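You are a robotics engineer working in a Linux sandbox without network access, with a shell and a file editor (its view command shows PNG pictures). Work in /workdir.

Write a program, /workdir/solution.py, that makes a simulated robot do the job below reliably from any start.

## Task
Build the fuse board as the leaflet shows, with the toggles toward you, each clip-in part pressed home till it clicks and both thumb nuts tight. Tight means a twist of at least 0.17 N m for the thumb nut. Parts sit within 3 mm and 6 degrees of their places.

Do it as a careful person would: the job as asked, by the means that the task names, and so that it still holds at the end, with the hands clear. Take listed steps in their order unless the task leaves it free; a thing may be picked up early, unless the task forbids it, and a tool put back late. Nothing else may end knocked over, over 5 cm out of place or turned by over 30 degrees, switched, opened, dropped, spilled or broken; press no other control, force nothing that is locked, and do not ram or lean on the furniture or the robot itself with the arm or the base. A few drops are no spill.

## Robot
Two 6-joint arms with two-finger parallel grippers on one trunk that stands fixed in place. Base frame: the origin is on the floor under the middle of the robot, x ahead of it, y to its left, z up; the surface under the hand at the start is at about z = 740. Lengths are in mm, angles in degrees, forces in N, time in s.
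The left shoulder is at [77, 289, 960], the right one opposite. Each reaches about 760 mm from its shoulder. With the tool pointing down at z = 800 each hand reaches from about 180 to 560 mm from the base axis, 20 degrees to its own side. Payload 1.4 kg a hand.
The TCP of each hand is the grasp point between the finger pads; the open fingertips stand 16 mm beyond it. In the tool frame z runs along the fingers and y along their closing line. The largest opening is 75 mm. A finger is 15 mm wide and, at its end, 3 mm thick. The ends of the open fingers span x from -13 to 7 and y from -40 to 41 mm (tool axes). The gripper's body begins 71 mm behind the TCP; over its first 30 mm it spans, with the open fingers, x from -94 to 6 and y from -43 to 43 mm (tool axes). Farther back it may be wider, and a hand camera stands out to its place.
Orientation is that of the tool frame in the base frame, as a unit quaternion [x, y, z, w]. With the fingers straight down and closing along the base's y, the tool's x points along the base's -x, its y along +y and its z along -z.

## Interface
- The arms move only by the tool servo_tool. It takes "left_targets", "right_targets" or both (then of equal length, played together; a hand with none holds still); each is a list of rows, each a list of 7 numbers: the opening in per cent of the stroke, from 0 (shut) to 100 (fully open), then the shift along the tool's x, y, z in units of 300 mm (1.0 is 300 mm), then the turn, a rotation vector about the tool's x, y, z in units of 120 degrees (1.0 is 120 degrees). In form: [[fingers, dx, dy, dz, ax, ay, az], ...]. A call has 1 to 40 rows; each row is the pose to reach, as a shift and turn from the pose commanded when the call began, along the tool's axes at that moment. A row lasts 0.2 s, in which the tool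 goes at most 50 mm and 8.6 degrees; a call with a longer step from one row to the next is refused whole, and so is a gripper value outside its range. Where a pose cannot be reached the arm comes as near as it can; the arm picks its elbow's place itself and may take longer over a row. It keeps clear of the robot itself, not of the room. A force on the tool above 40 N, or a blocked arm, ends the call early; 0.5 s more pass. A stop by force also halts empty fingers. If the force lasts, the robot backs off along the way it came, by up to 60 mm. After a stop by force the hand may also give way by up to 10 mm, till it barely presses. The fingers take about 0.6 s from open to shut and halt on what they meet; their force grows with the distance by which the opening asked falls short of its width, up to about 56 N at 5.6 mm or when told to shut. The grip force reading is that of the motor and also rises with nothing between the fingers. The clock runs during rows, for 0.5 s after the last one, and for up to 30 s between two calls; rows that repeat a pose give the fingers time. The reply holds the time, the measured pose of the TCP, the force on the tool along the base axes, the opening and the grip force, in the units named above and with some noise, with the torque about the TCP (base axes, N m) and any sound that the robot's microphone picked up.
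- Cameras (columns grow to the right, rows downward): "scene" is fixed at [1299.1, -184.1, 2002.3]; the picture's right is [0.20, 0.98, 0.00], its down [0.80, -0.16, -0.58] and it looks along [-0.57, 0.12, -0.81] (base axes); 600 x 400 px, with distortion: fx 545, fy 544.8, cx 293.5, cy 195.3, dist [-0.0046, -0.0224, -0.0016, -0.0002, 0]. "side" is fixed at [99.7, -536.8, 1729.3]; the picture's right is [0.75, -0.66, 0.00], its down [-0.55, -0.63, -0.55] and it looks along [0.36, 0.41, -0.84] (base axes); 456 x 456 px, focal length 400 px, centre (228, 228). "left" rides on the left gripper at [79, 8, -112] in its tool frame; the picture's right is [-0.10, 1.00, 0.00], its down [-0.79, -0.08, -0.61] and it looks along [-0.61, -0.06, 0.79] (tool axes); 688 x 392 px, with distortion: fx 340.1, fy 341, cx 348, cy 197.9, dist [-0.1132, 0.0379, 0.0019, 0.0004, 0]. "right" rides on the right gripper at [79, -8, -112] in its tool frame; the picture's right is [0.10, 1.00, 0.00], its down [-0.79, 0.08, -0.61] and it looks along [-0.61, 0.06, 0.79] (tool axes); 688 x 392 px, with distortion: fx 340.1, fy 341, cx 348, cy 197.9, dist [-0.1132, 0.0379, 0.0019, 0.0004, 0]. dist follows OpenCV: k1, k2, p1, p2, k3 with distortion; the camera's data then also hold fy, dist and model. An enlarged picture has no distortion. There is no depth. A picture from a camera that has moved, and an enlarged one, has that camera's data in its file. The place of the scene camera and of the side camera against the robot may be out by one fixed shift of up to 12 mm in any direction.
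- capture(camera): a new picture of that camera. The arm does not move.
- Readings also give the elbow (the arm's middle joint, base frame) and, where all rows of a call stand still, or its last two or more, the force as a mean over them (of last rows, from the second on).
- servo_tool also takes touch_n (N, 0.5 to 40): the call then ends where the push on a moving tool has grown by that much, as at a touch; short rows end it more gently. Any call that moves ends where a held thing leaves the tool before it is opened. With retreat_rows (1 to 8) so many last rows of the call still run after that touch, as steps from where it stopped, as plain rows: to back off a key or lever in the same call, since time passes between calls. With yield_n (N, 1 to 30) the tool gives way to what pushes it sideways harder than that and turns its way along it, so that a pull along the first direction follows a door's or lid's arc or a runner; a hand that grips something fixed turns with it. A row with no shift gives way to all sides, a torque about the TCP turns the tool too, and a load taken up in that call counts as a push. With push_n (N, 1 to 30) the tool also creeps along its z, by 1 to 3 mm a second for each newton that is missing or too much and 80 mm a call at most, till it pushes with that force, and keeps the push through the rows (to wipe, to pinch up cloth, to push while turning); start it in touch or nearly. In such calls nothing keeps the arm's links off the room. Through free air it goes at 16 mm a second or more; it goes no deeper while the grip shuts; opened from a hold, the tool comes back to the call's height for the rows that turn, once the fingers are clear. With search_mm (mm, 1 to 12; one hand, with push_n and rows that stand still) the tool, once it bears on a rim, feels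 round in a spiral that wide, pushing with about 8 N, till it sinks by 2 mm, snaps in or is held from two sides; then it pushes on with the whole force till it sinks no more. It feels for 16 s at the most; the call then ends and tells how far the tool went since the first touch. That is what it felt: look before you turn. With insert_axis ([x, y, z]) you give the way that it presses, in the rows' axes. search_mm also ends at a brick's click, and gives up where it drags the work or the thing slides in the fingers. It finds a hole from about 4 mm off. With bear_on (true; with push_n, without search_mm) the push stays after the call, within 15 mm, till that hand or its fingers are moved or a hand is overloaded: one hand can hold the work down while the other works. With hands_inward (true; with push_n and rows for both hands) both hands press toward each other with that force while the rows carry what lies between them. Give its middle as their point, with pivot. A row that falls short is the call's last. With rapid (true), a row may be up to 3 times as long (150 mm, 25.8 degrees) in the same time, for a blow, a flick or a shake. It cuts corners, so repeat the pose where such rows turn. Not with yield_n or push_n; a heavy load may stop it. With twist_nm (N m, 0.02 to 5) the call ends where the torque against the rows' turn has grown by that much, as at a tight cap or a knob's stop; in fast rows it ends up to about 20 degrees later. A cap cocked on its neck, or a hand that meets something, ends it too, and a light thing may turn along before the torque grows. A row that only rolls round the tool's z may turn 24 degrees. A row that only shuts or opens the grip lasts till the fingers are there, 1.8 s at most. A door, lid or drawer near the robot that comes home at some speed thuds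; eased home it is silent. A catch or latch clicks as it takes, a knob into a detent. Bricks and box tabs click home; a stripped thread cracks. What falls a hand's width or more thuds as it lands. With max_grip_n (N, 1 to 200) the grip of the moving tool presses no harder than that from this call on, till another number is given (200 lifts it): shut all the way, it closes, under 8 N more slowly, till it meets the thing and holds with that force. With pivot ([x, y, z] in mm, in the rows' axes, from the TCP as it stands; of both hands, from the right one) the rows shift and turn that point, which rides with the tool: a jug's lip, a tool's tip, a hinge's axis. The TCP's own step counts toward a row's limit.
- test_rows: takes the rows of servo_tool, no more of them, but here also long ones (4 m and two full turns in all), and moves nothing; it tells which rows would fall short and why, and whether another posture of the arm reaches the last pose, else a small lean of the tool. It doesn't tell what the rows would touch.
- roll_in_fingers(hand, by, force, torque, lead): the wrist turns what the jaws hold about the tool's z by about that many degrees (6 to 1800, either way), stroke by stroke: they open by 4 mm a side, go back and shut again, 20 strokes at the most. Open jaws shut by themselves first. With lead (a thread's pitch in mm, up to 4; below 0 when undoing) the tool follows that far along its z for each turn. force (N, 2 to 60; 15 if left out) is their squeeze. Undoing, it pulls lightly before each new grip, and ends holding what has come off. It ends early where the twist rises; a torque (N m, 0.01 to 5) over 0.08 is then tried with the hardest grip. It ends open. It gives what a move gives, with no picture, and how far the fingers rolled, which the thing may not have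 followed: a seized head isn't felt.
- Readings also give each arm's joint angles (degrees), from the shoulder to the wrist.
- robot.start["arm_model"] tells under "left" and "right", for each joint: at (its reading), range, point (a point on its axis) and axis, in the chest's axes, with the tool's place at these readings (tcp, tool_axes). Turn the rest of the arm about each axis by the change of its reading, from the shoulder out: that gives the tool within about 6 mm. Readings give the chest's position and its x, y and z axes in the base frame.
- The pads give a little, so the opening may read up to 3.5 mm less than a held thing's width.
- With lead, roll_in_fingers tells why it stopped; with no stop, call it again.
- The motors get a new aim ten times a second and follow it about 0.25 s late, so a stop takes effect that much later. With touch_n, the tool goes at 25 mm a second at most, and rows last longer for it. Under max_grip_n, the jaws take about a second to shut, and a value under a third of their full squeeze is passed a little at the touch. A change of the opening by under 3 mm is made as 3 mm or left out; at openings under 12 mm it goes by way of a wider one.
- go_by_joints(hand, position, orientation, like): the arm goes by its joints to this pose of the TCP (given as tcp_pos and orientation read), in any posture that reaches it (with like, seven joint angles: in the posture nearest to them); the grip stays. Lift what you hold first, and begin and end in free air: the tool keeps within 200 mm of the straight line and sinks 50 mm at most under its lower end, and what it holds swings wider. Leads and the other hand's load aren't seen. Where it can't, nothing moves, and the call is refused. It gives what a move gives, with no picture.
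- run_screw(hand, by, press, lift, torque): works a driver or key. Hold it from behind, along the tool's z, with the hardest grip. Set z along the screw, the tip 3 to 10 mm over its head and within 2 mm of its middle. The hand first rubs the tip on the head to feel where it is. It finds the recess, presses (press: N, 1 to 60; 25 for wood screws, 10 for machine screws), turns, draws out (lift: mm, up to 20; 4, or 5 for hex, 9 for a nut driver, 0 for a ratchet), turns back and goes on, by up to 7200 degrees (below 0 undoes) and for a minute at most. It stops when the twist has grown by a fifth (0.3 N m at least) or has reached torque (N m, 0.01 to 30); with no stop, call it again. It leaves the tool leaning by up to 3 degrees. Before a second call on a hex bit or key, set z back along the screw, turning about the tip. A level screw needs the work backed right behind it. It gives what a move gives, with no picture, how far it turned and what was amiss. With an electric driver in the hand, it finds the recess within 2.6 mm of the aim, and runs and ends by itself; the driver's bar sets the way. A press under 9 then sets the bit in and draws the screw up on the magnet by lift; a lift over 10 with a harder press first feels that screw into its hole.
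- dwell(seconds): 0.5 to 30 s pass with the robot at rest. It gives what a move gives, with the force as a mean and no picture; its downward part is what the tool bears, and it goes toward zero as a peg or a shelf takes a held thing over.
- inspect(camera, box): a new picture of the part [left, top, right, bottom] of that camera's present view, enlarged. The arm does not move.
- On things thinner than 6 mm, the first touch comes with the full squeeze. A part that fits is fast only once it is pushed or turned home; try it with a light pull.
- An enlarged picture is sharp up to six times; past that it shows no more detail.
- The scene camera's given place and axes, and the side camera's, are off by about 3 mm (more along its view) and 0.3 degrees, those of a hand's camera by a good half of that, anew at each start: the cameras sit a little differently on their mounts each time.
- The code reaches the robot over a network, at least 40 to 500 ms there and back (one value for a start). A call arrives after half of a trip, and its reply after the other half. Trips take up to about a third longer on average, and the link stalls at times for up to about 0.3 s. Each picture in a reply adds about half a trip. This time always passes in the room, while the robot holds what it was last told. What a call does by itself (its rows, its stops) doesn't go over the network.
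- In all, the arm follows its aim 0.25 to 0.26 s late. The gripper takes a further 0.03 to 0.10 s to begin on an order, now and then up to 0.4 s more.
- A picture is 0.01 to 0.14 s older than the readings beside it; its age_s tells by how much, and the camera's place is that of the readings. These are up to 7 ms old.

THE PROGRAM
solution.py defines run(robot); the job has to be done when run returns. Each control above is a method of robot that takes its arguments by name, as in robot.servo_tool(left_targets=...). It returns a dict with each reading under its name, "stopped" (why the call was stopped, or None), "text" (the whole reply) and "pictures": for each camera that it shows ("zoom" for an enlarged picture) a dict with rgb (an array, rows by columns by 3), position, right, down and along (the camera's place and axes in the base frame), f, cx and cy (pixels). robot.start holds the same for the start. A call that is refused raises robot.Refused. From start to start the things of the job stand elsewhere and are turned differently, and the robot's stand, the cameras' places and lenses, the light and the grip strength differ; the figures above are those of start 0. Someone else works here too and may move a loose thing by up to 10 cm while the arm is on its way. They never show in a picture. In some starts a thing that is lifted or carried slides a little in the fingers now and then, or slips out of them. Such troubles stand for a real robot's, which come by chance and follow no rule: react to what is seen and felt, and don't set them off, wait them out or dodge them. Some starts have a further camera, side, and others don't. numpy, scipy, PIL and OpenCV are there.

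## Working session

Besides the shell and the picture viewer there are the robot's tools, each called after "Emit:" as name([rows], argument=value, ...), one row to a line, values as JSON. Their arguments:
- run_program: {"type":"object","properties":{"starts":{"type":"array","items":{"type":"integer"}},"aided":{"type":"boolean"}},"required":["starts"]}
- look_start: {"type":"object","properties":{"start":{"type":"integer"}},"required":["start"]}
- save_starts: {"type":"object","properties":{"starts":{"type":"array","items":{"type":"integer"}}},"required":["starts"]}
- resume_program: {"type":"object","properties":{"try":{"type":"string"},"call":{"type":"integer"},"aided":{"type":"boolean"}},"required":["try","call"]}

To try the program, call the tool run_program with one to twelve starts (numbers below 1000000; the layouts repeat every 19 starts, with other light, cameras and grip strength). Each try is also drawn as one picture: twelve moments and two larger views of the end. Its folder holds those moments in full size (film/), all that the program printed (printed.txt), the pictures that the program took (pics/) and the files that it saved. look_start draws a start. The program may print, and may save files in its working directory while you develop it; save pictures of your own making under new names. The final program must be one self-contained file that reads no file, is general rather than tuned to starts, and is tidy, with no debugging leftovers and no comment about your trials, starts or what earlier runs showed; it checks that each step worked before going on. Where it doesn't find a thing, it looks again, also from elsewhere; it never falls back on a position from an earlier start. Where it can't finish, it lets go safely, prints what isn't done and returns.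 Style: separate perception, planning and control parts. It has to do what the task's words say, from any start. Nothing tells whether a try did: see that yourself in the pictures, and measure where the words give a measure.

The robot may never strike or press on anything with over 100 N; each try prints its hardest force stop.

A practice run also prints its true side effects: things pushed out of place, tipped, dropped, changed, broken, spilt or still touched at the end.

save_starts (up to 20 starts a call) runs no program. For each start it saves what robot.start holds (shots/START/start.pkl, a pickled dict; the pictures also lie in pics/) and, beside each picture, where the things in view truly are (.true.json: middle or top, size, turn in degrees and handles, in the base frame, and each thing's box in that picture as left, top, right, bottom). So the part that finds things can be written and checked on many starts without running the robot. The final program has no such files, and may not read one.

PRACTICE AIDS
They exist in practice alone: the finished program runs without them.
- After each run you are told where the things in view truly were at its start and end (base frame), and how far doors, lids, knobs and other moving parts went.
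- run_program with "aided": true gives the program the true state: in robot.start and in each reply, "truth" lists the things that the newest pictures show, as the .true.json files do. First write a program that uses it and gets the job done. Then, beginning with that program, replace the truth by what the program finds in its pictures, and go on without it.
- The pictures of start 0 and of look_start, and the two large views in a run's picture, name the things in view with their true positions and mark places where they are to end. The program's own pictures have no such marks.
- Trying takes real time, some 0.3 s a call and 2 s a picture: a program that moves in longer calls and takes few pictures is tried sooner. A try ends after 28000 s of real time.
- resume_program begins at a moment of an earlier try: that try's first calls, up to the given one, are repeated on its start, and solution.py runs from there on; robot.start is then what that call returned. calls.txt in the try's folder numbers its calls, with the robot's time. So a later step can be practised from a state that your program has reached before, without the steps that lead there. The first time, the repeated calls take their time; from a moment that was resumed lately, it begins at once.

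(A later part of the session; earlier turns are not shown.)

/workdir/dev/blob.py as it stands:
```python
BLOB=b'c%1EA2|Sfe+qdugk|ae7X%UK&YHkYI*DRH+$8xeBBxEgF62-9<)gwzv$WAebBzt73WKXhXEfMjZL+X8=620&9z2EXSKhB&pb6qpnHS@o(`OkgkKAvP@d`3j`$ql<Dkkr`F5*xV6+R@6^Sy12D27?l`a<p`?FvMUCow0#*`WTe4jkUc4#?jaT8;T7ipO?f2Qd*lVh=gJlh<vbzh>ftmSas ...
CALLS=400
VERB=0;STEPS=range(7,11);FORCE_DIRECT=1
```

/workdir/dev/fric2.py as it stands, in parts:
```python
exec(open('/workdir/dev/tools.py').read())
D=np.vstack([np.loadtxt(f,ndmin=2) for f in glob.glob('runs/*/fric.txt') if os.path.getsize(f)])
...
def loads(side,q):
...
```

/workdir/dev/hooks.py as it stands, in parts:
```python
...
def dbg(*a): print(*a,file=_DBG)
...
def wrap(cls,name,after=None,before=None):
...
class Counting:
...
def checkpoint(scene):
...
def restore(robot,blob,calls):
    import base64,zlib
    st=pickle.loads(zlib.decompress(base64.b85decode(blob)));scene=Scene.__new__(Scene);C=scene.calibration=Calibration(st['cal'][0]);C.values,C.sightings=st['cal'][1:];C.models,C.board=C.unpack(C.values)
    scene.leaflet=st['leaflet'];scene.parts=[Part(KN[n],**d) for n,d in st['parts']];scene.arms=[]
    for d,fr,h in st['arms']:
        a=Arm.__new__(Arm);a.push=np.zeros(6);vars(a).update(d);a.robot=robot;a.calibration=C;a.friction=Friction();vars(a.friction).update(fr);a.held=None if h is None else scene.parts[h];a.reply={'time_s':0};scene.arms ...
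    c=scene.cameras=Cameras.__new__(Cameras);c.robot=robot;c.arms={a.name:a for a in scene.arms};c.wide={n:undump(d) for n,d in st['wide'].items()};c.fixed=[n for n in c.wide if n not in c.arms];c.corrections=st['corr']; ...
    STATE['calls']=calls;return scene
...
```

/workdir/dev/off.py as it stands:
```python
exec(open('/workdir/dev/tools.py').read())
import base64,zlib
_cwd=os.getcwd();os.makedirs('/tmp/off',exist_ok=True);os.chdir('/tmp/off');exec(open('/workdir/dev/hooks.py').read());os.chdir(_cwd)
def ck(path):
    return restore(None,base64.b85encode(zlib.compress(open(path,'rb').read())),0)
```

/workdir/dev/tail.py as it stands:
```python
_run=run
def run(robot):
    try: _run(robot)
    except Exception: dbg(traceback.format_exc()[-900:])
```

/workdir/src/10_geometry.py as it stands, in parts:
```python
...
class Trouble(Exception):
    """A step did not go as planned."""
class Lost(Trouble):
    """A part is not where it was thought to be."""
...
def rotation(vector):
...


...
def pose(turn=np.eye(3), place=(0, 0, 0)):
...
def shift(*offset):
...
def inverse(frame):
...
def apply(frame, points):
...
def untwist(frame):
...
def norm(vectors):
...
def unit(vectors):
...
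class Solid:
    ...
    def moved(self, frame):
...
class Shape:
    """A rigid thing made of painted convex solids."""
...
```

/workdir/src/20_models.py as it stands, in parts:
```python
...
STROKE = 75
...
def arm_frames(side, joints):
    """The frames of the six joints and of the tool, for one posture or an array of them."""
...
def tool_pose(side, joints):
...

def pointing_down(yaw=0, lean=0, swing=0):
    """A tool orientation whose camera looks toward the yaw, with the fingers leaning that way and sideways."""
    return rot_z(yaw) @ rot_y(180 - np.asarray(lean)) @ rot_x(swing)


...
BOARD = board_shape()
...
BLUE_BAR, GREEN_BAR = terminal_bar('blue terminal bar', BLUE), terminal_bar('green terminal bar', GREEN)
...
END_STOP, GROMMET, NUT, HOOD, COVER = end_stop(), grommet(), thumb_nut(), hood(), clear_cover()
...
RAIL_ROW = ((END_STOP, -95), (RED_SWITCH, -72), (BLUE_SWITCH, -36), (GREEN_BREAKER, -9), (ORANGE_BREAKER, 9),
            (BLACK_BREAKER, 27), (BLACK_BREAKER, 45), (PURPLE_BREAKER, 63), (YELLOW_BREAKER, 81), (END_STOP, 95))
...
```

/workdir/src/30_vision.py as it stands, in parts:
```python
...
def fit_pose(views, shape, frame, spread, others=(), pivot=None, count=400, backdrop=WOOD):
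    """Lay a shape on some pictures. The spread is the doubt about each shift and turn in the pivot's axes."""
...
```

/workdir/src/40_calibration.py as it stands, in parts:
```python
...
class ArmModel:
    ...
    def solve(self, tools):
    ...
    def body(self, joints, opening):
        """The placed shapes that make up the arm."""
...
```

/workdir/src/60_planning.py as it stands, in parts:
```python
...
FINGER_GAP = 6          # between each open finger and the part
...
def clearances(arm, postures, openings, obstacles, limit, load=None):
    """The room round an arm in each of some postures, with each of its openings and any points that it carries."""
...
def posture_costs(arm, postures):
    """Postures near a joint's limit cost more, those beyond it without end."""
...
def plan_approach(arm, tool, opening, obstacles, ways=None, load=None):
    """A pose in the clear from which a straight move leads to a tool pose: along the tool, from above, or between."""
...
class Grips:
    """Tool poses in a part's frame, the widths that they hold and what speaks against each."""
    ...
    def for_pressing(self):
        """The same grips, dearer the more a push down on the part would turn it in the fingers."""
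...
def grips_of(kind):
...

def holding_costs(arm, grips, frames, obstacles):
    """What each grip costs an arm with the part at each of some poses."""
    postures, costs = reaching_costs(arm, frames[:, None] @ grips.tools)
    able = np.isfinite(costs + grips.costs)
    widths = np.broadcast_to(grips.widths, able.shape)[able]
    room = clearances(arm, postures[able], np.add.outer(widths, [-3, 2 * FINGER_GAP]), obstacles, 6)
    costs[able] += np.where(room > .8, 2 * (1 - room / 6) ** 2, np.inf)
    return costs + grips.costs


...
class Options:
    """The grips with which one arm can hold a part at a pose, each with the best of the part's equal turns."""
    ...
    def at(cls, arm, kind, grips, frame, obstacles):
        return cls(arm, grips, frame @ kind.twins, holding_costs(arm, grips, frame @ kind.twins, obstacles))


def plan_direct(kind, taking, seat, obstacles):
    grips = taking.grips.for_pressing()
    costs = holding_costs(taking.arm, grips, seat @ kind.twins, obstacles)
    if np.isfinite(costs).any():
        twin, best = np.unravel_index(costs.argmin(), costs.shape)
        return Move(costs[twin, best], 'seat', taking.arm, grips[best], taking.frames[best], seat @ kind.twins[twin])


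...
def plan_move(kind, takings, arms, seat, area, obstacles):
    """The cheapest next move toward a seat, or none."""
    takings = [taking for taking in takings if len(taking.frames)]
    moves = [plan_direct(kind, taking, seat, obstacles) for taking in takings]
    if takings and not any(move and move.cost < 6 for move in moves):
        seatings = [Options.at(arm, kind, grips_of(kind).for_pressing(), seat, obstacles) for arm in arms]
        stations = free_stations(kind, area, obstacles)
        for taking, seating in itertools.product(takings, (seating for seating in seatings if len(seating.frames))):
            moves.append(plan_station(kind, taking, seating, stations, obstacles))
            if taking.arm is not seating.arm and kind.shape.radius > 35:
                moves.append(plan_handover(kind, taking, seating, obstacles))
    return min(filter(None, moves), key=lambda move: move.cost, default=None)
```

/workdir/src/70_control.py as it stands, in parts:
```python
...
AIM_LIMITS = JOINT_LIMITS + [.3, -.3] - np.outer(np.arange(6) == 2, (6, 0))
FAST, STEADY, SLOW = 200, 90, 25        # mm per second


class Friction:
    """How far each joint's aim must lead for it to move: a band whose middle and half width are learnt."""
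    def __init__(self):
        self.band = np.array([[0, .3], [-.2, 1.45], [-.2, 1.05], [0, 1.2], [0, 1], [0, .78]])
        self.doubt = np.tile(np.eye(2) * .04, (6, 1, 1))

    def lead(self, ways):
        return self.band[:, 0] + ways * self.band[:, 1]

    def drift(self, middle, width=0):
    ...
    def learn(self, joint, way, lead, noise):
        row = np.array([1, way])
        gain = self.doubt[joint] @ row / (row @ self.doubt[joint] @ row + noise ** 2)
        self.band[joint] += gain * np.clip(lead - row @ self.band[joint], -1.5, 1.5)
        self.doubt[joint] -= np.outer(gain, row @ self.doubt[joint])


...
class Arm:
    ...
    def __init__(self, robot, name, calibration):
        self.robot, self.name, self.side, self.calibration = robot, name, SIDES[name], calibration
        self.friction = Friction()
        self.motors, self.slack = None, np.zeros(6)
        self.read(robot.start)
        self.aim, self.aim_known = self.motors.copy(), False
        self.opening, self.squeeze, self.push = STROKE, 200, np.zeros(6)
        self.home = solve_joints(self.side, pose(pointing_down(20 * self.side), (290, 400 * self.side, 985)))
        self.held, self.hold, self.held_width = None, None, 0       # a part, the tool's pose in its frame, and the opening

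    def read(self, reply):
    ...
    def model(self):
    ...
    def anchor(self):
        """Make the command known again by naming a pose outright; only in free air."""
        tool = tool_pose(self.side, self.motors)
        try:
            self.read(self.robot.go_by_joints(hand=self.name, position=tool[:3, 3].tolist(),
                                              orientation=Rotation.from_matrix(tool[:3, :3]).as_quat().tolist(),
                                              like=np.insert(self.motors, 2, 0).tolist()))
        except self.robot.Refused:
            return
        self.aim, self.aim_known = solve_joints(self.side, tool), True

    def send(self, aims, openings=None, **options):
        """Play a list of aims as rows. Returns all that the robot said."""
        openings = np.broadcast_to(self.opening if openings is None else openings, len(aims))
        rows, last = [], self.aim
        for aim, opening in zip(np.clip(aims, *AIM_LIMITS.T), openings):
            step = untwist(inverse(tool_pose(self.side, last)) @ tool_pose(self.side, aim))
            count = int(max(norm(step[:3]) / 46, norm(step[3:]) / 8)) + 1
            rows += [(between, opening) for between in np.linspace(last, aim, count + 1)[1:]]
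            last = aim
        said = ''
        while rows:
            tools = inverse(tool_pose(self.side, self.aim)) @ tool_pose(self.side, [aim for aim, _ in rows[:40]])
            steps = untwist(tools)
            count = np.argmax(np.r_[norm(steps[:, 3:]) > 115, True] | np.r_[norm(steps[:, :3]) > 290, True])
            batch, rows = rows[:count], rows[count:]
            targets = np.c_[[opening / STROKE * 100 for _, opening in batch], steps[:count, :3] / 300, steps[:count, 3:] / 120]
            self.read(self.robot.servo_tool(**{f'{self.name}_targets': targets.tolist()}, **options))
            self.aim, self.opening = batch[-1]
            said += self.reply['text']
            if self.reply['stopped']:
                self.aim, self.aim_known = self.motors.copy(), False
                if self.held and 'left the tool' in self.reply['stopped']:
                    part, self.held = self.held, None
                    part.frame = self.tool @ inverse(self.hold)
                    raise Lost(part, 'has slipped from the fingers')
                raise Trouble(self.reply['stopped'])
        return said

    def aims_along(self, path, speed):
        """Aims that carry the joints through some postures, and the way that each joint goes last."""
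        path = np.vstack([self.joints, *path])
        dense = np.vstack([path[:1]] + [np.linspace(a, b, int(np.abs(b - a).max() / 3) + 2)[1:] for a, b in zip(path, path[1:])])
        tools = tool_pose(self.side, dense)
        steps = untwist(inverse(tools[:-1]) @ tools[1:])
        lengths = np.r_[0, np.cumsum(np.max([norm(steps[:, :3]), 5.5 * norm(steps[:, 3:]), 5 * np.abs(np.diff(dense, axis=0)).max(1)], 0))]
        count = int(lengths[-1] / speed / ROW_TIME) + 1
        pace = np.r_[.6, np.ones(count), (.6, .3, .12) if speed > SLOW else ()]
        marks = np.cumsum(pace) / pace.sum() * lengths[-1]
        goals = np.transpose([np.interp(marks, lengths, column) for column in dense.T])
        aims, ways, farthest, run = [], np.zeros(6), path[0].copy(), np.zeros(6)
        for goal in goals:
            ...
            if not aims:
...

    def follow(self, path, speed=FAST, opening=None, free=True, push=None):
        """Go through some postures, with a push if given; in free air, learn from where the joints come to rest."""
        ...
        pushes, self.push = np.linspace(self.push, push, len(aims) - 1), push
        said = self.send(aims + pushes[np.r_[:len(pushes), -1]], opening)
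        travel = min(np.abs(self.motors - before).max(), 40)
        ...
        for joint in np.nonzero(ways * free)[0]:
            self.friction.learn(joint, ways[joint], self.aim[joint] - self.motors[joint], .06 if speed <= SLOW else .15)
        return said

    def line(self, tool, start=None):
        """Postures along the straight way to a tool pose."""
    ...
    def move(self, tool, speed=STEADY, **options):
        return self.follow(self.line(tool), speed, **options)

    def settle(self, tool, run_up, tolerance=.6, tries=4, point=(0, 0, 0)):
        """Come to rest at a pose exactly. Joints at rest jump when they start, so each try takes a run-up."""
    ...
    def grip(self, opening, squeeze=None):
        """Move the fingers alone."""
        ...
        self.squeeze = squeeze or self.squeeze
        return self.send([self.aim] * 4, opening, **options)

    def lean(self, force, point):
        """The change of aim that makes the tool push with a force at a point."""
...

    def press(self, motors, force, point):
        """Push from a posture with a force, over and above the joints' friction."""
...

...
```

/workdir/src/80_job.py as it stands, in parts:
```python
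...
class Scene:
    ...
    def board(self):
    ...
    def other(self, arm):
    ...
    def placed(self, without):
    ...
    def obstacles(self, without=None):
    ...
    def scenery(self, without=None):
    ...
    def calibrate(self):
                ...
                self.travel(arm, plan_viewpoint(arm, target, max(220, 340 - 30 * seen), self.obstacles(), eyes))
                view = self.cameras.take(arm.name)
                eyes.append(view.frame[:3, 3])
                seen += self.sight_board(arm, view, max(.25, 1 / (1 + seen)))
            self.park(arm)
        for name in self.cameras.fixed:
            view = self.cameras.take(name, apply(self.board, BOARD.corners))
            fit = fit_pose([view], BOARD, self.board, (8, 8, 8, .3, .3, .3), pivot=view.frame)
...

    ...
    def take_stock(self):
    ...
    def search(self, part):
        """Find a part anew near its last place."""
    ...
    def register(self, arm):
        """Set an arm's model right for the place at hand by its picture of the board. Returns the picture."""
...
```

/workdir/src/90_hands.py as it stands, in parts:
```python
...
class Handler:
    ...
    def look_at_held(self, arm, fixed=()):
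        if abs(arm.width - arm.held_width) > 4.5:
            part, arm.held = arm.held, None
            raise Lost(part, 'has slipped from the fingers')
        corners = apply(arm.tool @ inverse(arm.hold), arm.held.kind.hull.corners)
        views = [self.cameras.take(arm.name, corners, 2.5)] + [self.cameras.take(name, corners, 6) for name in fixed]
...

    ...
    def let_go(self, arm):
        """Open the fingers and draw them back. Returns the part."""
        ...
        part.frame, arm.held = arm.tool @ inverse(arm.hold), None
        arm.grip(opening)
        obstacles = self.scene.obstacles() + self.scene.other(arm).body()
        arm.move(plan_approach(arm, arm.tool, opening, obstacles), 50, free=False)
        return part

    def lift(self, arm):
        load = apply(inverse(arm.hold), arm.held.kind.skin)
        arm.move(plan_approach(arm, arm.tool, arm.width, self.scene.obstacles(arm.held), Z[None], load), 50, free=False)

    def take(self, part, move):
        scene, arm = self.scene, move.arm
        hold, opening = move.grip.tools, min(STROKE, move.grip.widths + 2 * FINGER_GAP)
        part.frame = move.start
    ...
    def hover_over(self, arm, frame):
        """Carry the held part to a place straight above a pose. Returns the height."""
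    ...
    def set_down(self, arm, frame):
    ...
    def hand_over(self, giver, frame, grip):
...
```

```bash
cd /workdir && cp -r src /tmp/src_ctx6 && python3 - <<'E'
import re
def sub(path, old, new, count=1):
    s=open(path).read()
    assert old in s, (path, old)
    open(path,'w').write(s.replace(old,new,count))

# ---- models: gravity loads
sub('src/20_models.py', '''def pointing_down(''', '''def weight_torques(side, joints):
    """Roughly what the arm's own weight asks of its shoulder and its elbow, in N m."""
    frames = arm_frames(side, joints)
    masses = ((1, (0, 0, 150), 1.5), (2, (-50, 0, 130), 1.2), (3, (0, 0, 40), .5), (6, (-35, 0, -110), 1))
    return [sum(.00981 * mass * (apply(frames[link], middle) - frames[joint, :3, 3]) @ frames[0, :3, 0]
                for link, middle, mass in masses if link >= joint) for joint in (1, 2)]


def pointing_down(''')

# ---- control
s=open('src/70_control.py').read()
s=s.replace('''        self.band = np.array([[0, .3], [-.2, 1.45], [-.2, 1.05], [0, 1.2], [0, 1], [0, .78]])
        self.doubt = np.tile(np.eye(2) * .04, (6, 1, 1))

    def lead(self, ways):
        return self.band[:, 0] + ways * self.band[:, 1]
''','''        self.band = np.array([[0, .3], [-.3, .31], [-.2, .39], [0, 1.2], [0, 1], [0, .78]])
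        self.doubt = np.tile(np.eye(2) * .04, (6, 1, 1))
        self.widening = np.zeros(6)

    def bear(self, torques):
        """The shoulder's and the elbow's bands widen with their loads."""
        self.widening[1:3] = .125 * np.abs(torques)

    def lead(self, ways):
        return self.band[:, 0] + ways * (self.band[:, 1] + self.widening)
''')
s=s.replace('''np.clip(lead - row @ self.band[joint], -1.5, 1.5)''','''np.clip(lead - self.lead(way)[joint], -1.5, 1.5)''')
s=s.replace('''        self.aim, self.aim_known = self.motors.copy(), False
        self.opening, self.squeeze, self.push = STROKE, 200, np.zeros(6)
''','''        self.aim, self.aim_known = self.motors.copy(), False
        self.opening, self.squeeze, self.push, self.clicks = STROKE, 200, np.zeros(6), 0
''')
s=s.replace('''        """Make the command known again by naming a pose outright; only in free air."""
        tool = tool_pose(self.side, self.motors)
''','''        """Take the strain out of the arm and make its command known again, by naming the pose where it stands."""
        tool, self.push = tool_pose(self.side, self.motors), np.zeros(6)
''')
s=s.replace('''        """Play a list of aims as rows. Returns all that the robot said."""''','''        """Play a list of aims as rows."""''')
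s=s.replace('''        said = ''
        while rows:''','''        while rows:''')
s=s.replace('''            said += self.reply['text']
            if self.reply['stopped']:
                self.aim, self.aim_known = self.motors.copy(), False
                if self.held and 'left the tool' in self.reply['stopped']:
                    part, self.held = self.held, None
                    part.frame = self.tool @ inverse(self.hold)
                    raise Lost(part, 'has slipped from the fingers')
                raise Trouble(self.reply['stopped'])
        return said
''','''            self.clicks += 'snap' in self.reply['text']
            if self.reply['stopped'] or 'out of reach' in self.reply['text']:
                self.aim, self.aim_known, self.push = self.motors.copy(), False, np.zeros(6)
                if self.held and 'left the tool' in self.reply['text']:
                    raise self.loss()
                raise Trouble(self.reply['stopped'] or f'the {self.name} arm fell short')

    def loss(self):
        """Give up the held part as lost."""
        part, self.held = self.held, None
        part.frame = self.tool @ inverse(self.hold)
        return Lost(part, 'has slipped from the fingers')
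''')
s=s.replace('''        path = np.vstack([self.joints, *path])
        dense''','''        path = np.vstack([self.joints, *path])
        self.friction.bear(weight_torques(self.side, path[-1]))
        dense''')
s=s.replace('''        said = self.send(aims + pushes''','''        self.send(aims + pushes''')
s=s.replace('''.06 if speed <= SLOW else .15)
        return said
''','''.06 if speed <= SLOW else .15)
''')
s=s.replace('''        return self.follow(self.line(tool), speed, **options)''','''        self.follow(self.line(tool), speed, **options)''')
s=s.replace('''        return self.send([self.aim] * 4, opening, **options)''','''        self.send([self.aim] * 4, opening, **options)''')
i=s.index('    def press(self')
s=s[:i]+'''    def press(self, point, aside):
        """Press down at a point ever harder till something clicks, and ease off again."""
        start, clicks = self.motors, self.clicks
        try:
            for force in (8, 13, 17, 21, 25, 29, 33):
                push = self.lean(aside - force * Z, point)
                aim = start + push + self.friction.lead(np.clip(push, -1, 1))
                if self.clicks > clicks or norm((tool_pose(self.side, aim) - tool_pose(self.side, start))[:3, 3]) > MOST_LEAD:
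                    break
                self.send(np.linspace(self.aim, aim, 4)[[1, 2, 3, 3]])
            for force in (22, 26, 30):
                if self.clicks == clicks and force > self.reply[f'{self.name}_ft_force'][2] - 2:
                    self.send([self.aim] * 12, push_n=force)
        except Lost:
            raise
        except Trouble:
            pass
        self.anchor()
'''
s=s.replace('''FAST, STEADY, SLOW = 200, 90, 25        # mm per second
''','''FAST, STEADY, SLOW = 200, 90, 25        # mm per second
MOST_LEAD = 122                         # a command farther than this from the tool makes the robot stop as blocked
''')
open('src/70_control.py','w').write(s)
E
cat >> src/60_planning.py <<'E'


# ======================================================================================
# Planning: the way into a seat. The arms are less exact than the seats are wide, so a part
# goes in tilted and a little short, is pushed against its guides, and only then is levelled.
# A way is a list of poses relative to the seat, each with a force, in the board's axes.
# ======================================================================================

def way_in(corner, tilt, short, height=0, run=14):
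    """The way on which one corner leads; the part meets its guides at some height over the seat."""
    tilted = shift(height * Z) @ shift(corner) @ pose(rotation(tilt)) @ shift(-np.array(corner))
    short = np.r_[short, 0]
    push = -4 * unit(short)
    way = [(shift(short + run * Z) @ tilted, 0 * Z), (shift(short) @ tilted, -Z), (tilted, push - 3 * Z), (shift(height * Z), .6 * push - 3 * Z)]
    return way + [(np.eye(4), -4 * Z)] * (height > 0)


def way_onto_rail(side, tilt, first):
    """One foot leads; the part comes down beside its neighbour and keeps against it."""
    (above, _), (landed, down), (tilted, push), (level, _) = way_in((0, 17.8 * side, 2.4), (-side * tilt, 0, 0), (0, 3 * side), run=17)
    if first:
        return [(shift(2 * X) @ above, 0 * Z), (shift(2 * X) @ landed, down), (shift(X) @ tilted, push), (level, -3 * (X + Z))]
    return [(shift(5 * X) @ above, 0 * Z), (above, -1.5 * X), (landed, down - 2 * X), (tilted, push - 2 * X), (level, -3 * (X + Z))]


def ways_in(kind, seat, share):
    """The ways to choose from, with a share of the full tilt."""
    corners = list(itertools.product((-1, 1), (-1, 1)))
    if kind in (BLUE_BAR, GREEN_BAR):
        return [way_in((40 * x, 7 * y, 0), share * np.array([-10 * y, 2 * x, 0]), (-2.5 * x, -2.5 * y)) for x, y in corners]
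    if kind is GROMMET:
        return [way_in(10 * way, share * 14 * np.cross(Z, way), -4 * way[:2]) for way in rot_z(np.arange(0, 360, 45)) @ X]
    if kind is HOOD:
        return [way_in((90.5 * x, -23 * x, 47.5), share * np.array([3.5 * x, x, 0]), (2.5 * x, -2.5 * x), 15.5, 20) for x in (-1, 1)]
    if kind is COVER:
        return [way_in((90.5 * x, 23.5 * y, 0), share * np.array([-5 * y, 1.3 * x, 0]), (2.5 * x, 2.5 * y), 12, 22) for x, y in corners]
    return [way_onto_rail(side, 6 * share, seat[0, 3] == RAIL_ROW[0][1]) for side in (-1, 1)]


def plan_entry(arm, ways, place, tool, obstacles):
    """The way that suits an arm best; the tool's final pose is given relative to the seat's place."""
    costs = []
    for way in ways:
        postures = arm.model.solve(np.array([place @ step @ tool for step, _ in way]))
        cost = posture_costs(arm, postures).max()
        costs.append(cost + np.sum((1 - clearances(arm, postures, [arm.width], obstacles, 6) / 6) ** 2) if np.isfinite(cost) else cost)
    return ways[np.argmin(costs)] if np.isfinite(costs).any() else None
E
python3 - <<'E'
def sub(path, old, new, count=1):
    s=open(path).read()
    assert old in s, (path, old)
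    open(path,'w').write(s.replace(old,new,count))
import os;os.chdir('/workdir')
sub('src/80_job.py','''        view = self.cameras.take(arm.name)
        fit = fit_pose([view], BOARD, self.board, (1.2, 1.2, 1.2, .25, .25, .25), self.scenery()[1:], view.frame, 700)
''','''        view = self.cameras.take(arm.name)
        built = Shape(BOARD.solids + [solid.moved(inverse(self.board) @ part.frame) for part in self.parts
                                      if part.seated for solid in part.kind.shape.solids])
        loose = [(part.kind.shape, part.frame) for part in self.placed(None) if not part.seated]
        fit = fit_pose([view], built, self.board, (1.2, 1.2, 1.2, .25, .25, .25), loose, view.frame, 1200)
''')
sub('src/90_hands.py','''            part, arm.held = arm.held, None
            raise Lost(part, 'has slipped from the fingers')
''','''            raise arm.loss()
''')
open('src/90_hands.py','a').write('''
    def measure(self, arm):
        """Find out exactly where the held part is against the board."""
        self.scene.register(arm)
        self.look_at_held(arm, self.cameras.fixed)

    def enter(self, arm, seat):
        """Bring the held part into its seat, as far as it goes without force."""
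        scene, part = self.scene, arm.held
        place, turn = scene.board @ shift(seat[:3, 3]), pose(seat[:3, :3])
        for share in (1, .6, .3):
            way = plan_entry(arm, ways_in(part.kind, seat, share), place, turn @ arm.hold, scene.obstacles(part))
            if way:
                break
        else:
            raise Trouble(f'the {part.kind.name} cannot be brought to its seat with this grip')
        first = place @ way[0][0] @ turn
        height = self.hover_over(arm, first)
        self.measure(arm)
        arm.settle(shift(height * Z) @ first @ arm.hold, 12 * Z, 1.5, 2)
        arm.move(first @ arm.hold, 40)
        for _ in range(3):
            self.measure(arm)
            if norm(apply(inverse(first) @ arm.tool @ inverse(arm.hold), part.kind.hull.corners)[:, :2] - part.kind.hull.corners[:, :2]).max() < 2.2:
                break
            arm.settle(first @ arm.hold, 12 * Z, 1, 2)
        for step, force in way[1:]:
            arm.move(place @ step @ turn @ arm.hold, SLOW, free=False, push=arm.lean(place[:3, :3] @ force, place[:3, 3]))
        return place[:3, :3] @ (way[-1][1] * (.5, .5, 0))

    def clip_in(self, arm, seat):
        scene, part, clicks = self.scene, arm.held, arm.clicks
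        aside = self.enter(arm, seat)
        if arm.clicks == clicks:
            arm.press((scene.board @ seat)[:3, 3], aside)
        else:
            arm.anchor()
        if arm.clicks == clicks:
            self.lift(arm)
            raise Trouble(f'the {part.kind.name} did not click')
        self.let_go(arm)
        part.frame, part.seated = scene.board @ seat, True
''')
E
grep -n "def restore" -A 12 dev/hooks.py | head -3
```

```text
50:def restore(robot,blob,calls):
51-    import base64,zlib
52-    st=pickle.loads(zlib.decompress(base64.b85decode(blob)));scene=Scene.__new__(Scene);C=scene.calibration=Calibration(st['cal'][0]);C.values,C.sightings=st['cal'][1:];C.models,C.board=C.unpack(C.values)
```

```bash
cd /workdir && cat > src/95_run.py <<'E'


# ======================================================================================
# The job
# ======================================================================================

class Job:
    def __init__(self, scene):
        self.scene, self.hands = scene, Handler(scene)

    def plan(self, kind, seat):
        """The next move toward a seat, and the part that it is for."""
        scene, plans = self.scene, []
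        holder = next((arm for arm in scene.arms if arm.held), None)
        for part in [holder.held] if holder else [part for part in scene.parts if part.kind is kind and not part.seated]:
            obstacles = scene.obstacles(part)
            takings = [Options.held(holder)] if holder else [Options.at(arm, kind, grips_of(kind), part.frame, obstacles) for arm in scene.arms]
            plans.append((plan_move(kind, takings, scene.arms, scene.board @ seat, scene.area, obstacles), part))
        return min((plan for plan in plans if plan[0]), key=lambda plan: plan[0].cost, default=(None, None))

    def advance(self, kind, seat):
        """Make one move. Returns whether the seat is now filled."""
        move, part = self.plan(kind, seat)
        if move is None:
            raise Trouble(f'there is no way to bring a {kind.name} to its place')
        if not move.arm.held:
            self.hands.take(part, move)
        if move.action == 'seat':
            self.hands.clip_in(move.arm, inverse(self.scene.board) @ move.goal)
        elif move.action == 'set down':
            self.hands.set_down(move.arm, move.goal)
        else:
            self.hands.hand_over(move.arm, move.goal, move.second_grip)
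        return part.seated

    def recover(self, trouble):
        for arm in self.scene.arms:
            if not arm.aim_known:
                arm.anchor()
            if not arm.held:
                self.hands.withdraw(arm)
        if isinstance(trouble, Lost):
            self.scene.search(trouble.part)

    def install(self, kind, seat):
        trouble = None
        for _ in range(12):
            try:
                if trouble:
                    self.recover(trouble)
                trouble = None
                if self.advance(kind, seat):
                    return
            except Trouble as new:
                trouble = new
        raise Trouble(f'the {kind.name} could not be fitted: {trouble}')
E
python3 - <<'E'
def sub(path, old, new, count=1):
    s=open(path).read()
    assert old in s, (path, old)
    open(path,'w').write(s.replace(old,new,count))
sub('src/60_planning.py','''def holding_costs(arm, grips, frames, obstacles):
    """What each grip costs an arm with the part at each of some poses."""
''','''def holding_costs(arm, grips, frames, obstacles):
    """What each grip costs an arm with the part at each of some poses. A grip already made may be a tighter fit."""
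''')
sub('src/60_planning.py','np.where(room > .8, 2 * (1 - room / 6) ** 2, np.inf)','np.where(room > (-1 if arm.held else 1), 3 * (1 - room / 6) ** 2, np.inf)')
sub('src/60_planning.py','''holding_costs(arm, grips, frame @ kind.twins, obstacles))

''','''holding_costs(arm, grips, frame @ kind.twins, obstacles))

    @classmethod
    def held(cls, arm):
        return cls(arm, Grips(arm.hold[None], np.array([arm.width + 1]), np.zeros(1)), arm.held.frame[None], np.zeros((1, 1)))

''')
sub('src/60_planning.py','''def plan_direct(kind, taking, seat, obstacles):
    grips = taking.grips.for_pressing()
    costs = holding_costs(taking.arm, grips, seat @ kind.twins, obstacles)
''','''def pressing_costs(arm, grips, frames):
    """A push costs more the farther the soft joints give under it."""
    joints = arm_frames(arm.side, np.nan_to_num(arm.model.solve(frames[:, None] @ grips.tools)))
    axes = np.stack([joints[..., index, :3, axis] for index, axis in enumerate(JOINT_AXES)], -2)
    slopes = np.cross(axes, frames[:, None, None, :3, 3] - joints[..., :6, :3, 3])
    return (norm(np.sum(slopes * np.radians(slopes[..., 2:] / JOINT_STIFFNESS[:, None]), -2)) / 7) ** 2


def seating_costs(arm, kind, grips, seat, obstacles):
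    costs = holding_costs(arm, grips.for_pressing(), seat @ kind.twins, obstacles)
    return costs + pressing_costs(arm, grips, seat @ kind.twins) * (kind not in (HOOD, NUT))


def plan_direct(kind, taking, seat, obstacles):
    grips = taking.grips
    costs = seating_costs(taking.arm, kind, grips, seat, obstacles)
''')
sub('src/60_planning.py','''        seatings = [Options.at(arm, kind, grips_of(kind).for_pressing(), seat, obstacles) for arm in arms]
''','''        seatings = [Options(arm, grips_of(kind), seat @ kind.twins, seating_costs(arm, kind, grips_of(kind), seat, obstacles)) for arm in arms]
''')
sub('src/90_hands.py','''        arm.grip(opening)
        obstacles = self.scene.obstacles() + self.scene.other(arm).body()
        arm.move(plan_approach(arm, arm.tool, opening, obstacles), 50, free=False)
        return part
''','''        arm.grip(opening)
        self.withdraw(arm)
        return part

    def withdraw(self, arm):
        """Draw an empty hand back into the clear."""
        if arm.opening == 0:
            arm.grip(min(STROKE, max(arm.width + 1 + 2 * FINGER_GAP, 24)))
        obstacles = self.scene.obstacles() + self.scene.other(arm).body()
        if clearances(arm, arm.joints[None], [arm.width], obstacles, 20)[0] < 15:
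            arm.move(plan_approach(arm, arm.tool, arm.width, obstacles), 50, free=False)
''')
sub('dev/hooks.py',"a.friction=Friction();vars(a.friction).update(fr);","a.friction=Friction();a.clicks=0;'widening' in fr and vars(a.friction).update(fr);")
open('dev/hooks.py','a').write('''def _pl(r,pre,self,kind,seat):
    m,p=r
    if m: dbg('MOVE',kind.name,m.arm.name,m.action,'%.1f'%m.cost,'at',p.middle[:2].round(),'grip',m.grip.tools[:3,3],m.grip.tools[:3,2],m.grip.tools[:3,0],m.grip.widths,'goal',m.goal[:3,3],'%.0fs'%(time.process_time()-pre))
wrap(Job,'plan',_pl,lambda *a:time.process_time())
wrap(Job,'recover',lambda r,pre,self,t: checkpoint(self.scene),lambda self,t: dbg('TROUBLE',t,[(f.name,f.lineno) for f in traceback.extract_tb(t.__traceback__)][1:] if VERB>1 else [f.name for f in traceback.extract_tb(t.__traceback__) if f.name!='new'][1:]))
wrap(Job,'install',None,lambda self,kind,seat:(checkpoint(self.scene),dbg('STEP',[i for i,(k,s) in enumerate(ASSEMBLY) if s is seat][0],kind.name)))
def off(arm):
    A=STATE['seat'];return untwist(inverse(pose(A[0],A[1][:3,3]))@arm.tool@inverse(arm.hold)@inverse(A[1])@pose(A[0],A[1][:3,3]))
def _en(self,arm,seat): STATE['seat']=(self.scene.board[:3,:3],self.scene.board@seat);checkpoint(self.scene)
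wrap(Handler,'enter',lambda r,pre,self,arm,seat: STATE.pop('seat') and None,_en)
wrap(Arm,'move',lambda r,pre,self,*a,**k: 'seat' in STATE and self.held and dbg('    at',off(self),self.reply[self.name+'_ft_force'],self.joints.round() if not 'push' in k else ''))
wrap(Handler,'measure',lambda r,pre,self,arm: 'seat' in STATE and dbg('    measured',off(arm)))
wrap(Arm,'anchor',None,lambda self: dbg('    anchor',self.reply.get(self.name+'_ft_force'),'clicks',self.clicks))
''')
open('dev/exp12.py','w').write('''def run(robot):
    robot=Counting(robot)
    if 'BLOB' in globals(): scene=restore(robot,BLOB,CALLS)
    else: scene=Scene(robot);scene.calibrate();scene.take_stock()
    job=Job(scene)
    for i,(kind,seat) in enumerate(ASSEMBLY):
        if i in STEPS: job.install(kind,seat)
    checkpoint(scene)
''')
E
python3 dev/resume.py runs/022_start0/ck224.pkl "VERB=0;STEPS=range(2,15)" && dev/build.sh dev/hooks.py dev/exp12.py dev/blob.py dev/tail.py && cat > /tmp/t.py <<'E'
exec(open('/workdir/dev/off.py').read())
s=ck('runs/022_start0/ck224.pkl');j=Job(s)
for kind,seat in ASSEMBLY[2:]:
    m,p=j.plan(kind,seat)
    if not m: print('none',kind.name);continue
    print(kind.name,m.arm.name,m.action,round(m.cost,1))
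    if m.action=='seat' and kind is not NUT:
        st=inverse(s.board)@m.goal;place=s.board@shift(st[:3,3]);m.arm.width=m.grip.widths
        w=plan_entry(m.arm,ways_in(kind,st,1),place,pose(st[:3,:3])@m.grip.tools,s.obstacles(p));print('  ',w and untwist(w[0][0]),pressing_costs(m.arm,m.grip[None],m.goal[None]))
    p.frame=s.board@seat;p.seated=True
E
time python3 /tmp/t.py
```

```text
2209 solution.py
grommet left seat 4.0
   [  3.7  -0.   16.4  -0.  -14.    0. ] [[0.9]]
grommet left seat 4.8
   [ 0.   3.7 16.4 14.  -0.   0. ] [[1.3]]
grommet left seat 5.7
   [  3.7  -0.   16.4  -0.  -14.    0. ] [[1.8]]
end stop right set down 7.9
red main switch right set down 5.6
blue safety switch right seat 3.9
   [ 5.  -2.8 18.9  6.   0.   0. ] [[1.5]]
green breaker right seat 3.8
   [ 5.  -2.8 18.9  6.   0.   0. ] [[0.7]]
orange breaker right seat 3.4
   [ 5.  -2.8 18.9  6.   0.   0. ] [[0.9]]
black breaker right seat 4.8
   [ 5.  -2.8 18.9  6.   0.   0. ] [[0.5]]
black breaker right set down 4.4
purple breaker right seat 2.7
   [ 5.   2.8 18.9 -6.   0.   0. ] [[0.8]]
yellow breaker right seat 2.3
   [ 5.   2.8 18.9 -6.   0.   0. ] [[0.6]]
end stop right set down 8.5
hood left seat 4.7
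   [-1.7 -0.3 38.6 -3.5 -1.   0. ] [[2.3]]
thumb nut left seat 2.3
thumb nut right seat 3.4
clear cover left seat 2.9
   [ 2.5 -2.7 38.1  5.   1.3  0. ] [[0.6]]
real	1m18.051s
user	2m6.036s
sys	0m1.234s
```

Emit:
resume_program(try="022_start0", call=224, aided=true)

```text
start 0: the program ran to its end; ended at 1165 s after 411 calls; force stops 0; side effects: fuse grommet3 is still touched; picture: runs/035_start0/film.png
truly, at the start (base frame, mm): fuse board hood middle [681.0, 383.0, 772.0], turned -62.0 degrees; red toggle main switch middle [704.0, -395.0, 758.0], turned 148.0 degrees; blue toggle safety switch middle [370.0, -521.0, 758.0], turned -96.0 degrees; green toggle breaker middle [506.0, -345.0, 776.0], turned -84.0 degrees; orange toggle breaker middle [446.0, -208.0, 776.0], turned -77.0 degrees; black toggle breaker middle [481.0, -397.0, 776.0], turned -81.0 degrees; black toggle breaker middle [588.0, -390.0, 776.0], turned -90.0 degrees; purple toggle breaker middle [438.0, -269.0, 776.0], turned -67.0 degrees; yellow toggle breaker middle [462.0, -446.0, 776.0], turned -97.0 degrees; end stop middle [600.0, -248.0, 745.0], turned -64.0 degrees; end stop middle [532.0, -199.0, 745.0], turned 172.0 degrees; blue terminal bar middle [273.0, -298.0, 747.0], turned -94.0 degrees; green terminal bar middle [338.0, -160.0, 747.0], turned -74.0 degrees; cable grommet middle [292.0, 272.0, 752.0], turned 15.0 degrees; cable grommet middle [250.0, 376.0, 752.0], turned 55.0 degrees; cable grommet middle [357.0, 4.0, 752.0], turned 35.0 degrees
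truly, at the end (base frame, mm): fuse board hood middle [681.0, 383.0, 772.0], turned -62.0 degrees; red toggle main switch middle [704.0, -395.0, 758.0], turned 148.0 degrees; blue toggle safety switch middle [370.0, -521.0, 758.0], turned -96.0 degrees; green toggle breaker middle [506.0, -345.0, 776.0], turned -84.0 degrees; orange toggle breaker middle [446.0, -208.0, 776.0], turned -77.0 degrees; black toggle breaker middle [481.0, -397.0, 776.0], turned -81.0 degrees; black toggle breaker middle [588.0, -390.0, 776.0], turned -90.0 degrees; purple toggle breaker middle [438.0, -269.0, 776.0], turned -67.0 degrees; yellow toggle breaker middle [462.0, -446.0, 776.0], turned -97.0 degrees; end stop middle [600.0, -248.0, 745.0], turned -64.0 degrees; end stop middle [532.0, -199.0, 745.0], turned 172.0 degrees; blue terminal bar middle [413.0, 46.0, 769.0], turned -90.0 degrees; green terminal bar middle [413.0, -50.0, 769.0], turned 90.0 degrees; cable grommet middle [553.0, 60.0, 770.0], turned -10.0 degrees; cable grommet middle [250.0, 376.0, 752.0], turned 55.0 degrees; cable grommet middle [553.0, 0.0, 811.0], turned 16.0 degrees
```

```bash
cd /workdir && cut -c1-170 runs/035_start0/dbg.txt | head -120
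```

```text
CHECKPOINT 224 t 0
STEP 2 grommet
MOVE grommet left seat 4.0 at [291. 272.] grip [-2.5  0.  25.7] [ 0.4  0.  -0.9] [0.9 0.  0.4] 28 goal [553.3  60.6 756.8] 11s
    settle 1 [ 0.6  0.6 -0.9 -0.1  0.   0. ]
    reach [ 0.1 -0.6  0.8 -0.1  0.1 -0. ] q [  6.  42. 111.  50.  89.   1.]
    grip left (0, 200) 26.9 56.3
    refit [ 0.3 -0.2  0.3 -0.   0.4  0.1] TRUE-est [2.8 0.3 1.4] tilt 1 yaw 15.0
CHECKPOINT 234 t 453.9
    refit [-0.1 -0.1 -0.1 -0.3  0.8 -0.2] TRUE-est [-0.5  0.3  3.2] tilt 14 yaw 111.0
    register [-0.1 -0.8 -0.3 -0.2 -0.  -0.1] v004
    refit [ 1.3  0.1 -2.2 -0.1  0.1 -0. ] TRUE-est [-1.2 -0.1 -0.2] tilt 14 yaw 111.0
    measured [  2.7  -0.5  56.3  -1.1 -14.8   0.4]
    settle 0 [-1.2  0.1 -0.6 -0.8  0.8 -0.9]
    at [  3.   -0.8  14.9  -0.6 -14.1   0.2] [0.1, 0.3, 1.9] [ 12.  64.  64.  44.  55. 105.]
    register [-0.5 -0.2  0.5  0.  -0.2 -0.1] v008
    refit [ 0.1 -0.  -0.  -0.1  0.2 -0. ] TRUE-est [-0.7 -0.7  0.2] tilt 14 yaw 111.0
    measured [  2.   -0.8  13.9  -0.8 -14.2   0.5]
    settle 2 [ 0.1  0.7 -0.3 -0.1 -0.1  0.2]
    register [ 0.2 -0.2  0.2 -0.1 -0.  -0.1] v012
    refit [ 0.1  0.  -0.2  0.   0.   0. ] TRUE-est [-0.7 -0.2  0.7] tilt 13 yaw 110.0
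    measured [  2.4  -0.7  16.3  -0.2 -13.9  -0.1]
    at [  2.5   0.2   3.5   0.  -13.3   0. ] [-0.4, -0.2, 5.5] 
    at [ -1.7   1.2   1.7   0.1 -13.6   0.2] [-0.5, -4.1, 5.3] 
    at [-3.1  1.3 -1.4 -0.2  0.1  0.4] [-5.6, 1.0, 5.8] 
      said[262] stopped in row 8 (left hand): the arm was blocked (hand on something outside); the commanded pose is now the measured one
    anchor [-2.5, 1.7, 5.8] clicks 0
TROUBLE the grommet did not click ['advance', 'clip_in']
CHECKPOINT 264 t 496.7
MOVE grommet left set down 5.1 at [552.  58.] grip [-2.8 -0.2 22.1] [ 0.4  0.  -0.9] [ 0.9 -0.   0.4] 27.9 goal [345.  473.2 740. ] 2s
    refit [ 0.2 -0.1  0.2 -0.1 -0.8  0. ] TRUE-est [ 4.5  0.2 -4. ] tilt 2 yaw 50.0
    settle 2 [ 0.2  0.1  0.4  0.   0.3 -0.2]
    grip left (39.9,) 39.8 0.0
MOVE grommet left seat 4.0 at [345. 475.] grip [-4.4  0.  24.9] [ 0.4  0.  -0.9] [-0.9  0.  -0.4] 28 goal [553.3  60.6 756.8] 10s
    settle 1 [ 0.1  0.2 -0.1  0.1  0.1  0. ]
    reach [-0.1 -0.4 -0.1  0.1 -0.1 -0.1] q [-33.  24. 133.   1.  89.  -2.]
    grip left (0, 200) 26.9 56.4
    refit [-0.5 -0.4 -1.  -0.5 -0.7  0.3] TRUE-est [ 1.1 -2.6 -1.4] tilt 0 yaw 50.0
CHECKPOINT 284 t 546.7
    refit [-0.1 -0.1 -0.  -0.2  0.2  0.2] TRUE-est [-1.6  0.4 -0.4] tilt 13 yaw -9.0
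    register [ 0.7  0.2  0.6  0.   0.1 -0.1] v021
    refit [ 0.7 -0.  -1.2 -0.1 -0.1  0.1] TRUE-est [-1.2 -0.6 -0.1] tilt 13 yaw -9.0
    measured [  3.   -2.3  55.1  -0.2 -13.4  -0.1]
    settle 2 [-1.7 -0.9 -0.7 -0.3 -0.3  0. ]
    at [  3.3  -0.1  17.4   0.1 -14.2  -0.4] [0.9, 0.2, 2.3] [21. 54. 72. 27. 73. -3.]
    register [-0.9 -0.2 -0.6  0.1 -0.2  0.1] v025
    refit [-0.1 -0.   0.3 -0.1 -0.1  0.1] TRUE-est [-0.1 -0.8  0.3] tilt 14 yaw -10.0
    measured [  2.9   0.8  17.7   0.4 -14.4  -0.3]
    at [  3.    0.3   3.9   0.1 -14.1   0.1] [-2.0, 1.7, 4.1] 
    at [ -1.7   1.6   2.3   0.2 -13.9  -0.3] [-0.3, -4.2, 7.1] 
    at [-3.1  2.   1.1  0.4  0.6 -0. ] [-4.7, 1.2, 5.0] 
      said[306] heard: snap
    anchor [-6.1, 1.5, 21.7] clicks 1
    grip left (39.9,) 39.8 0.0
CHECKPOINT 309 t 584.2
STEP 3 grommet
MOVE grommet left seat 4.8 at [357.   3.] grip [ 5.4  0.  24.3] [-0.5  0.  -0.9] [ 0.9  0.  -0.5] 28 goal [553.5   0.6 756.9] 8s
    settle 2 [-0.1  0.2  0.1  0.  -0.1  0. ]
    reach [ 1.4  0.1  0.5 -0.2 -0.2 -0. ] q [ 49.  34. 117.   3. 106.  30.]
    grip left (0, 200) 26.9 56.3
    refit [-0.5 -0.5 -0.8 -0.8 -0.   0.6] TRUE-est [-1.8  1.  -0.3] tilt 2 yaw 35.0
CHECKPOINT 319 t 611.0
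    refit [-0.  -0.1 -0.  -0.2  0.1  0.2] TRUE-est [-2.4  0.1  1. ] tilt 14 yaw 19.0
    register [ 0.1 -0.2 -0.4  0.  -0.   0. ] v032
    refit [ 0.5  0.  -0.8 -0.1 -0.2  0.1] TRUE-est [-1.3 -0.3  0.5] tilt 14 yaw 19.0
    measured [-4.8  1.8 55.5  9.9 10.1 -0. ]
    settle 2 [ 1.1  0.5  0.2  0.2 -0.1  0.1]
    at [-2.1  3.2 16.7 10.   9.8 -0. ] [1.5, -0.3, 2.6] [ 35.  56.  70.  21. 103.  -2.]
    register [ 0.1  0.2  0.5 -0.  -0.   0. ] v036
    refit [-0.  -0.   0.  -0.   0.1  0. ] TRUE-est [-0.6  0.   0.2] tilt 14 yaw 19.0
    measured [-3.5  3.2 15.8 10.   9.9  0.1]
    at [-2.   2.8  5.4 10.3 10.   0.3] [-0.7, -0.2, 5.1] 
    at [ 3.6 -1.2  3.8 10.   9.4 -0.3] [2.8, 3.5, 6.2] 
    at [ 5.7 -1.7  1.9 -0.1 -0.6 -0.4] [-4.8, 5.0, 5.5] 
      said[341] stopped in row 12 (left hand): the arm was blocked (hand on something outside); the commanded pose is now the measured one
    anchor [-2.2, 0.5, 4.9] clicks 1
TROUBLE the grommet did not click ['advance', 'clip_in']
CHECKPOINT 343 t 650.1
MOVE grommet left set down 5.9 at [554.  -4.] grip [ 5.4 -0.6 21.4] [-0.5  0.  -0.9] [ 0.9  0.  -0.5] 27.9 goal [485.  543.2 740. ] 2s
    refit [ 0.  -0.  -0.  -0.  -0.2  0.1] TRUE-est [ 1.3 -1.6 -2.1] tilt 1 yaw 80.0
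    settle 2 [ 0.2  0.2 -1.1 -0.1  0.1  0. ]
    grip left (39.9,) 39.8 0.1
MOVE grommet left seat 4.7 at [486. 546.] grip [ 5.4  0.  24.3] [-0.5  0.  -0.9] [ 0.9  0.  -0.5] 28 goal [553.5   0.6 756.9] 4s
    settle 1 [-1.2 -0.6  0.2 -0.1 -0.1 -0.1]
    reach [-0.3  0.2  0.1  0.  -0.2  0. ] q [-30.  45.  98.   7.  90.  -1.]
    grip left (0, 200) 26.9 56.5
    refit [-1.8 -0.6 -2.4 -1.  -0.9  0.6] TRUE-est [ 1.3 -2.7 -2.4] tilt 1 yaw 79.0
CHECKPOINT 364 t 694.0
    refit [-0.  -0.1 -0.  -0.3  0.3  0.2] TRUE-est [-3.1 -2.9 -0.2] tilt 14 yaw 19.0
    register [-0.1 -2.5  0.1  0.3 -0.   0. ] v045
    refit [ 0.3 -0.1 -0.5 -0.1 -0.2  0.1] TRUE-est [-1.5 -0.9  0.1] tilt 14 yaw 19.0
    measured [ 4.7 -1.2 55.9 14.   0.4 -0.6]
    settle 2 [ 0.8  0.9  1.3  0.4 -0.   0.2]
    at [ 0.1  3.8 17.6 14.2 -0.3  0.3] [0.1, -0.6, 1.9] [33. 51. 84.  4. 96. -0.]
    register [ 0.3  2.2 -0.2 -0.2  0.   0. ] v049
    refit [-0.   0.1  0.2 -0.1  0.1  0.1] TRUE-est [-0.1 -0.6  0.1] tilt 14 yaw 21.0
    measured [-3.   4.6 17.  14.3  0.   0.5]
    settle 2 [-2.1  0.1 -0.6 -0.1 -0.5  0.3]
    register [ 0.   0.2  0.2 -0.   0.   0. ] v053
    refit [-0.   0.   0.  -0.1 -0.   0.1] TRUE-est [-0.3 -0.1  0.5] tilt 14 yaw 20.0
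    measured [-0.5  4.9 17.6 14.5  0.1 -0. ]
    at [ 1.2  2.1  3.9 13.7  0.1 -0.1] [-2.1, 1.7, 5.3] 
    at [ 1.3 -1.2  2.8 13.8 -0.2 -0.2] [7.4, -2.7, 1.2] 
    at [ 2.2 -2.   1.4 -0.5 -0.3 -0.3] [-4.8, 3.1, 4.4] 
      said[396] stopped in row 9 (left hand): the arm was blocked (hand on something outside); the commanded pose is now the measured one
    anchor [-0.5, 0.5, 2.6] clicks 1
TROUBLE the grommet did not click ['advance', 'clip_in']
CHECKPOINT 398 t 746.5
MOVE grommet left set down 5.9 at [554.  -3.] grip [ 3.  -0.6 21.5] [-0.5  0.  -0.9] [ 0.9  0.  -0.5] 27.9 goal [415.  473.2 740. ] 2s
    refit [ 0.  -0.1 -0.   0.1 -0.2 -0. ] TRUE-est [ 1.9 -0.9 -1.6] tilt 1 yaw 80.0
    settle 2 [ 0.5  0.2 -0.9 -0.2  0.2 -0. ]
    grip left (39.9,) 39.8 0.0
MOVE grommet left seat 4.7 at [417. 476.] grip [-5.4  0.  24.3] [ 0.5  0.  -0.9] [-0.9  0.  -0.5] 28 goal [553.5   0.6 756.9] 5s
    settle 1 [-1.3 -0.   0.5  0.  -0.4 -0. ]
    reach [0.8 0.2 0.4 0.3 0.1 0. ] q [-26.  31. 125.  -5.  92.   3.]
    grip left (0, 200) 26.9 55.6
    refit [-1.8 -0.7 -2.5 -1.2 -0.9  0.7] TRUE-est [ 1.3 -1.7 -1.6] tilt 1 yaw 79.0
CHECKPOINT 418 t 789.2
    refit [-0.1 -0.1 -0.  -0.3  0.3  0.1] TRUE-est [-3.1 -1.9  0.1] tilt 13 yaw 19.0
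    register [ 0.3 -2.2 -1.   0.2 -0.1  0.3] v062
    refit [-0.  -0.   0.1 -0.2 -0.   0.1] TRUE-est [-0.6 -0.8 -0.1] tilt 13 yaw 19.0
```

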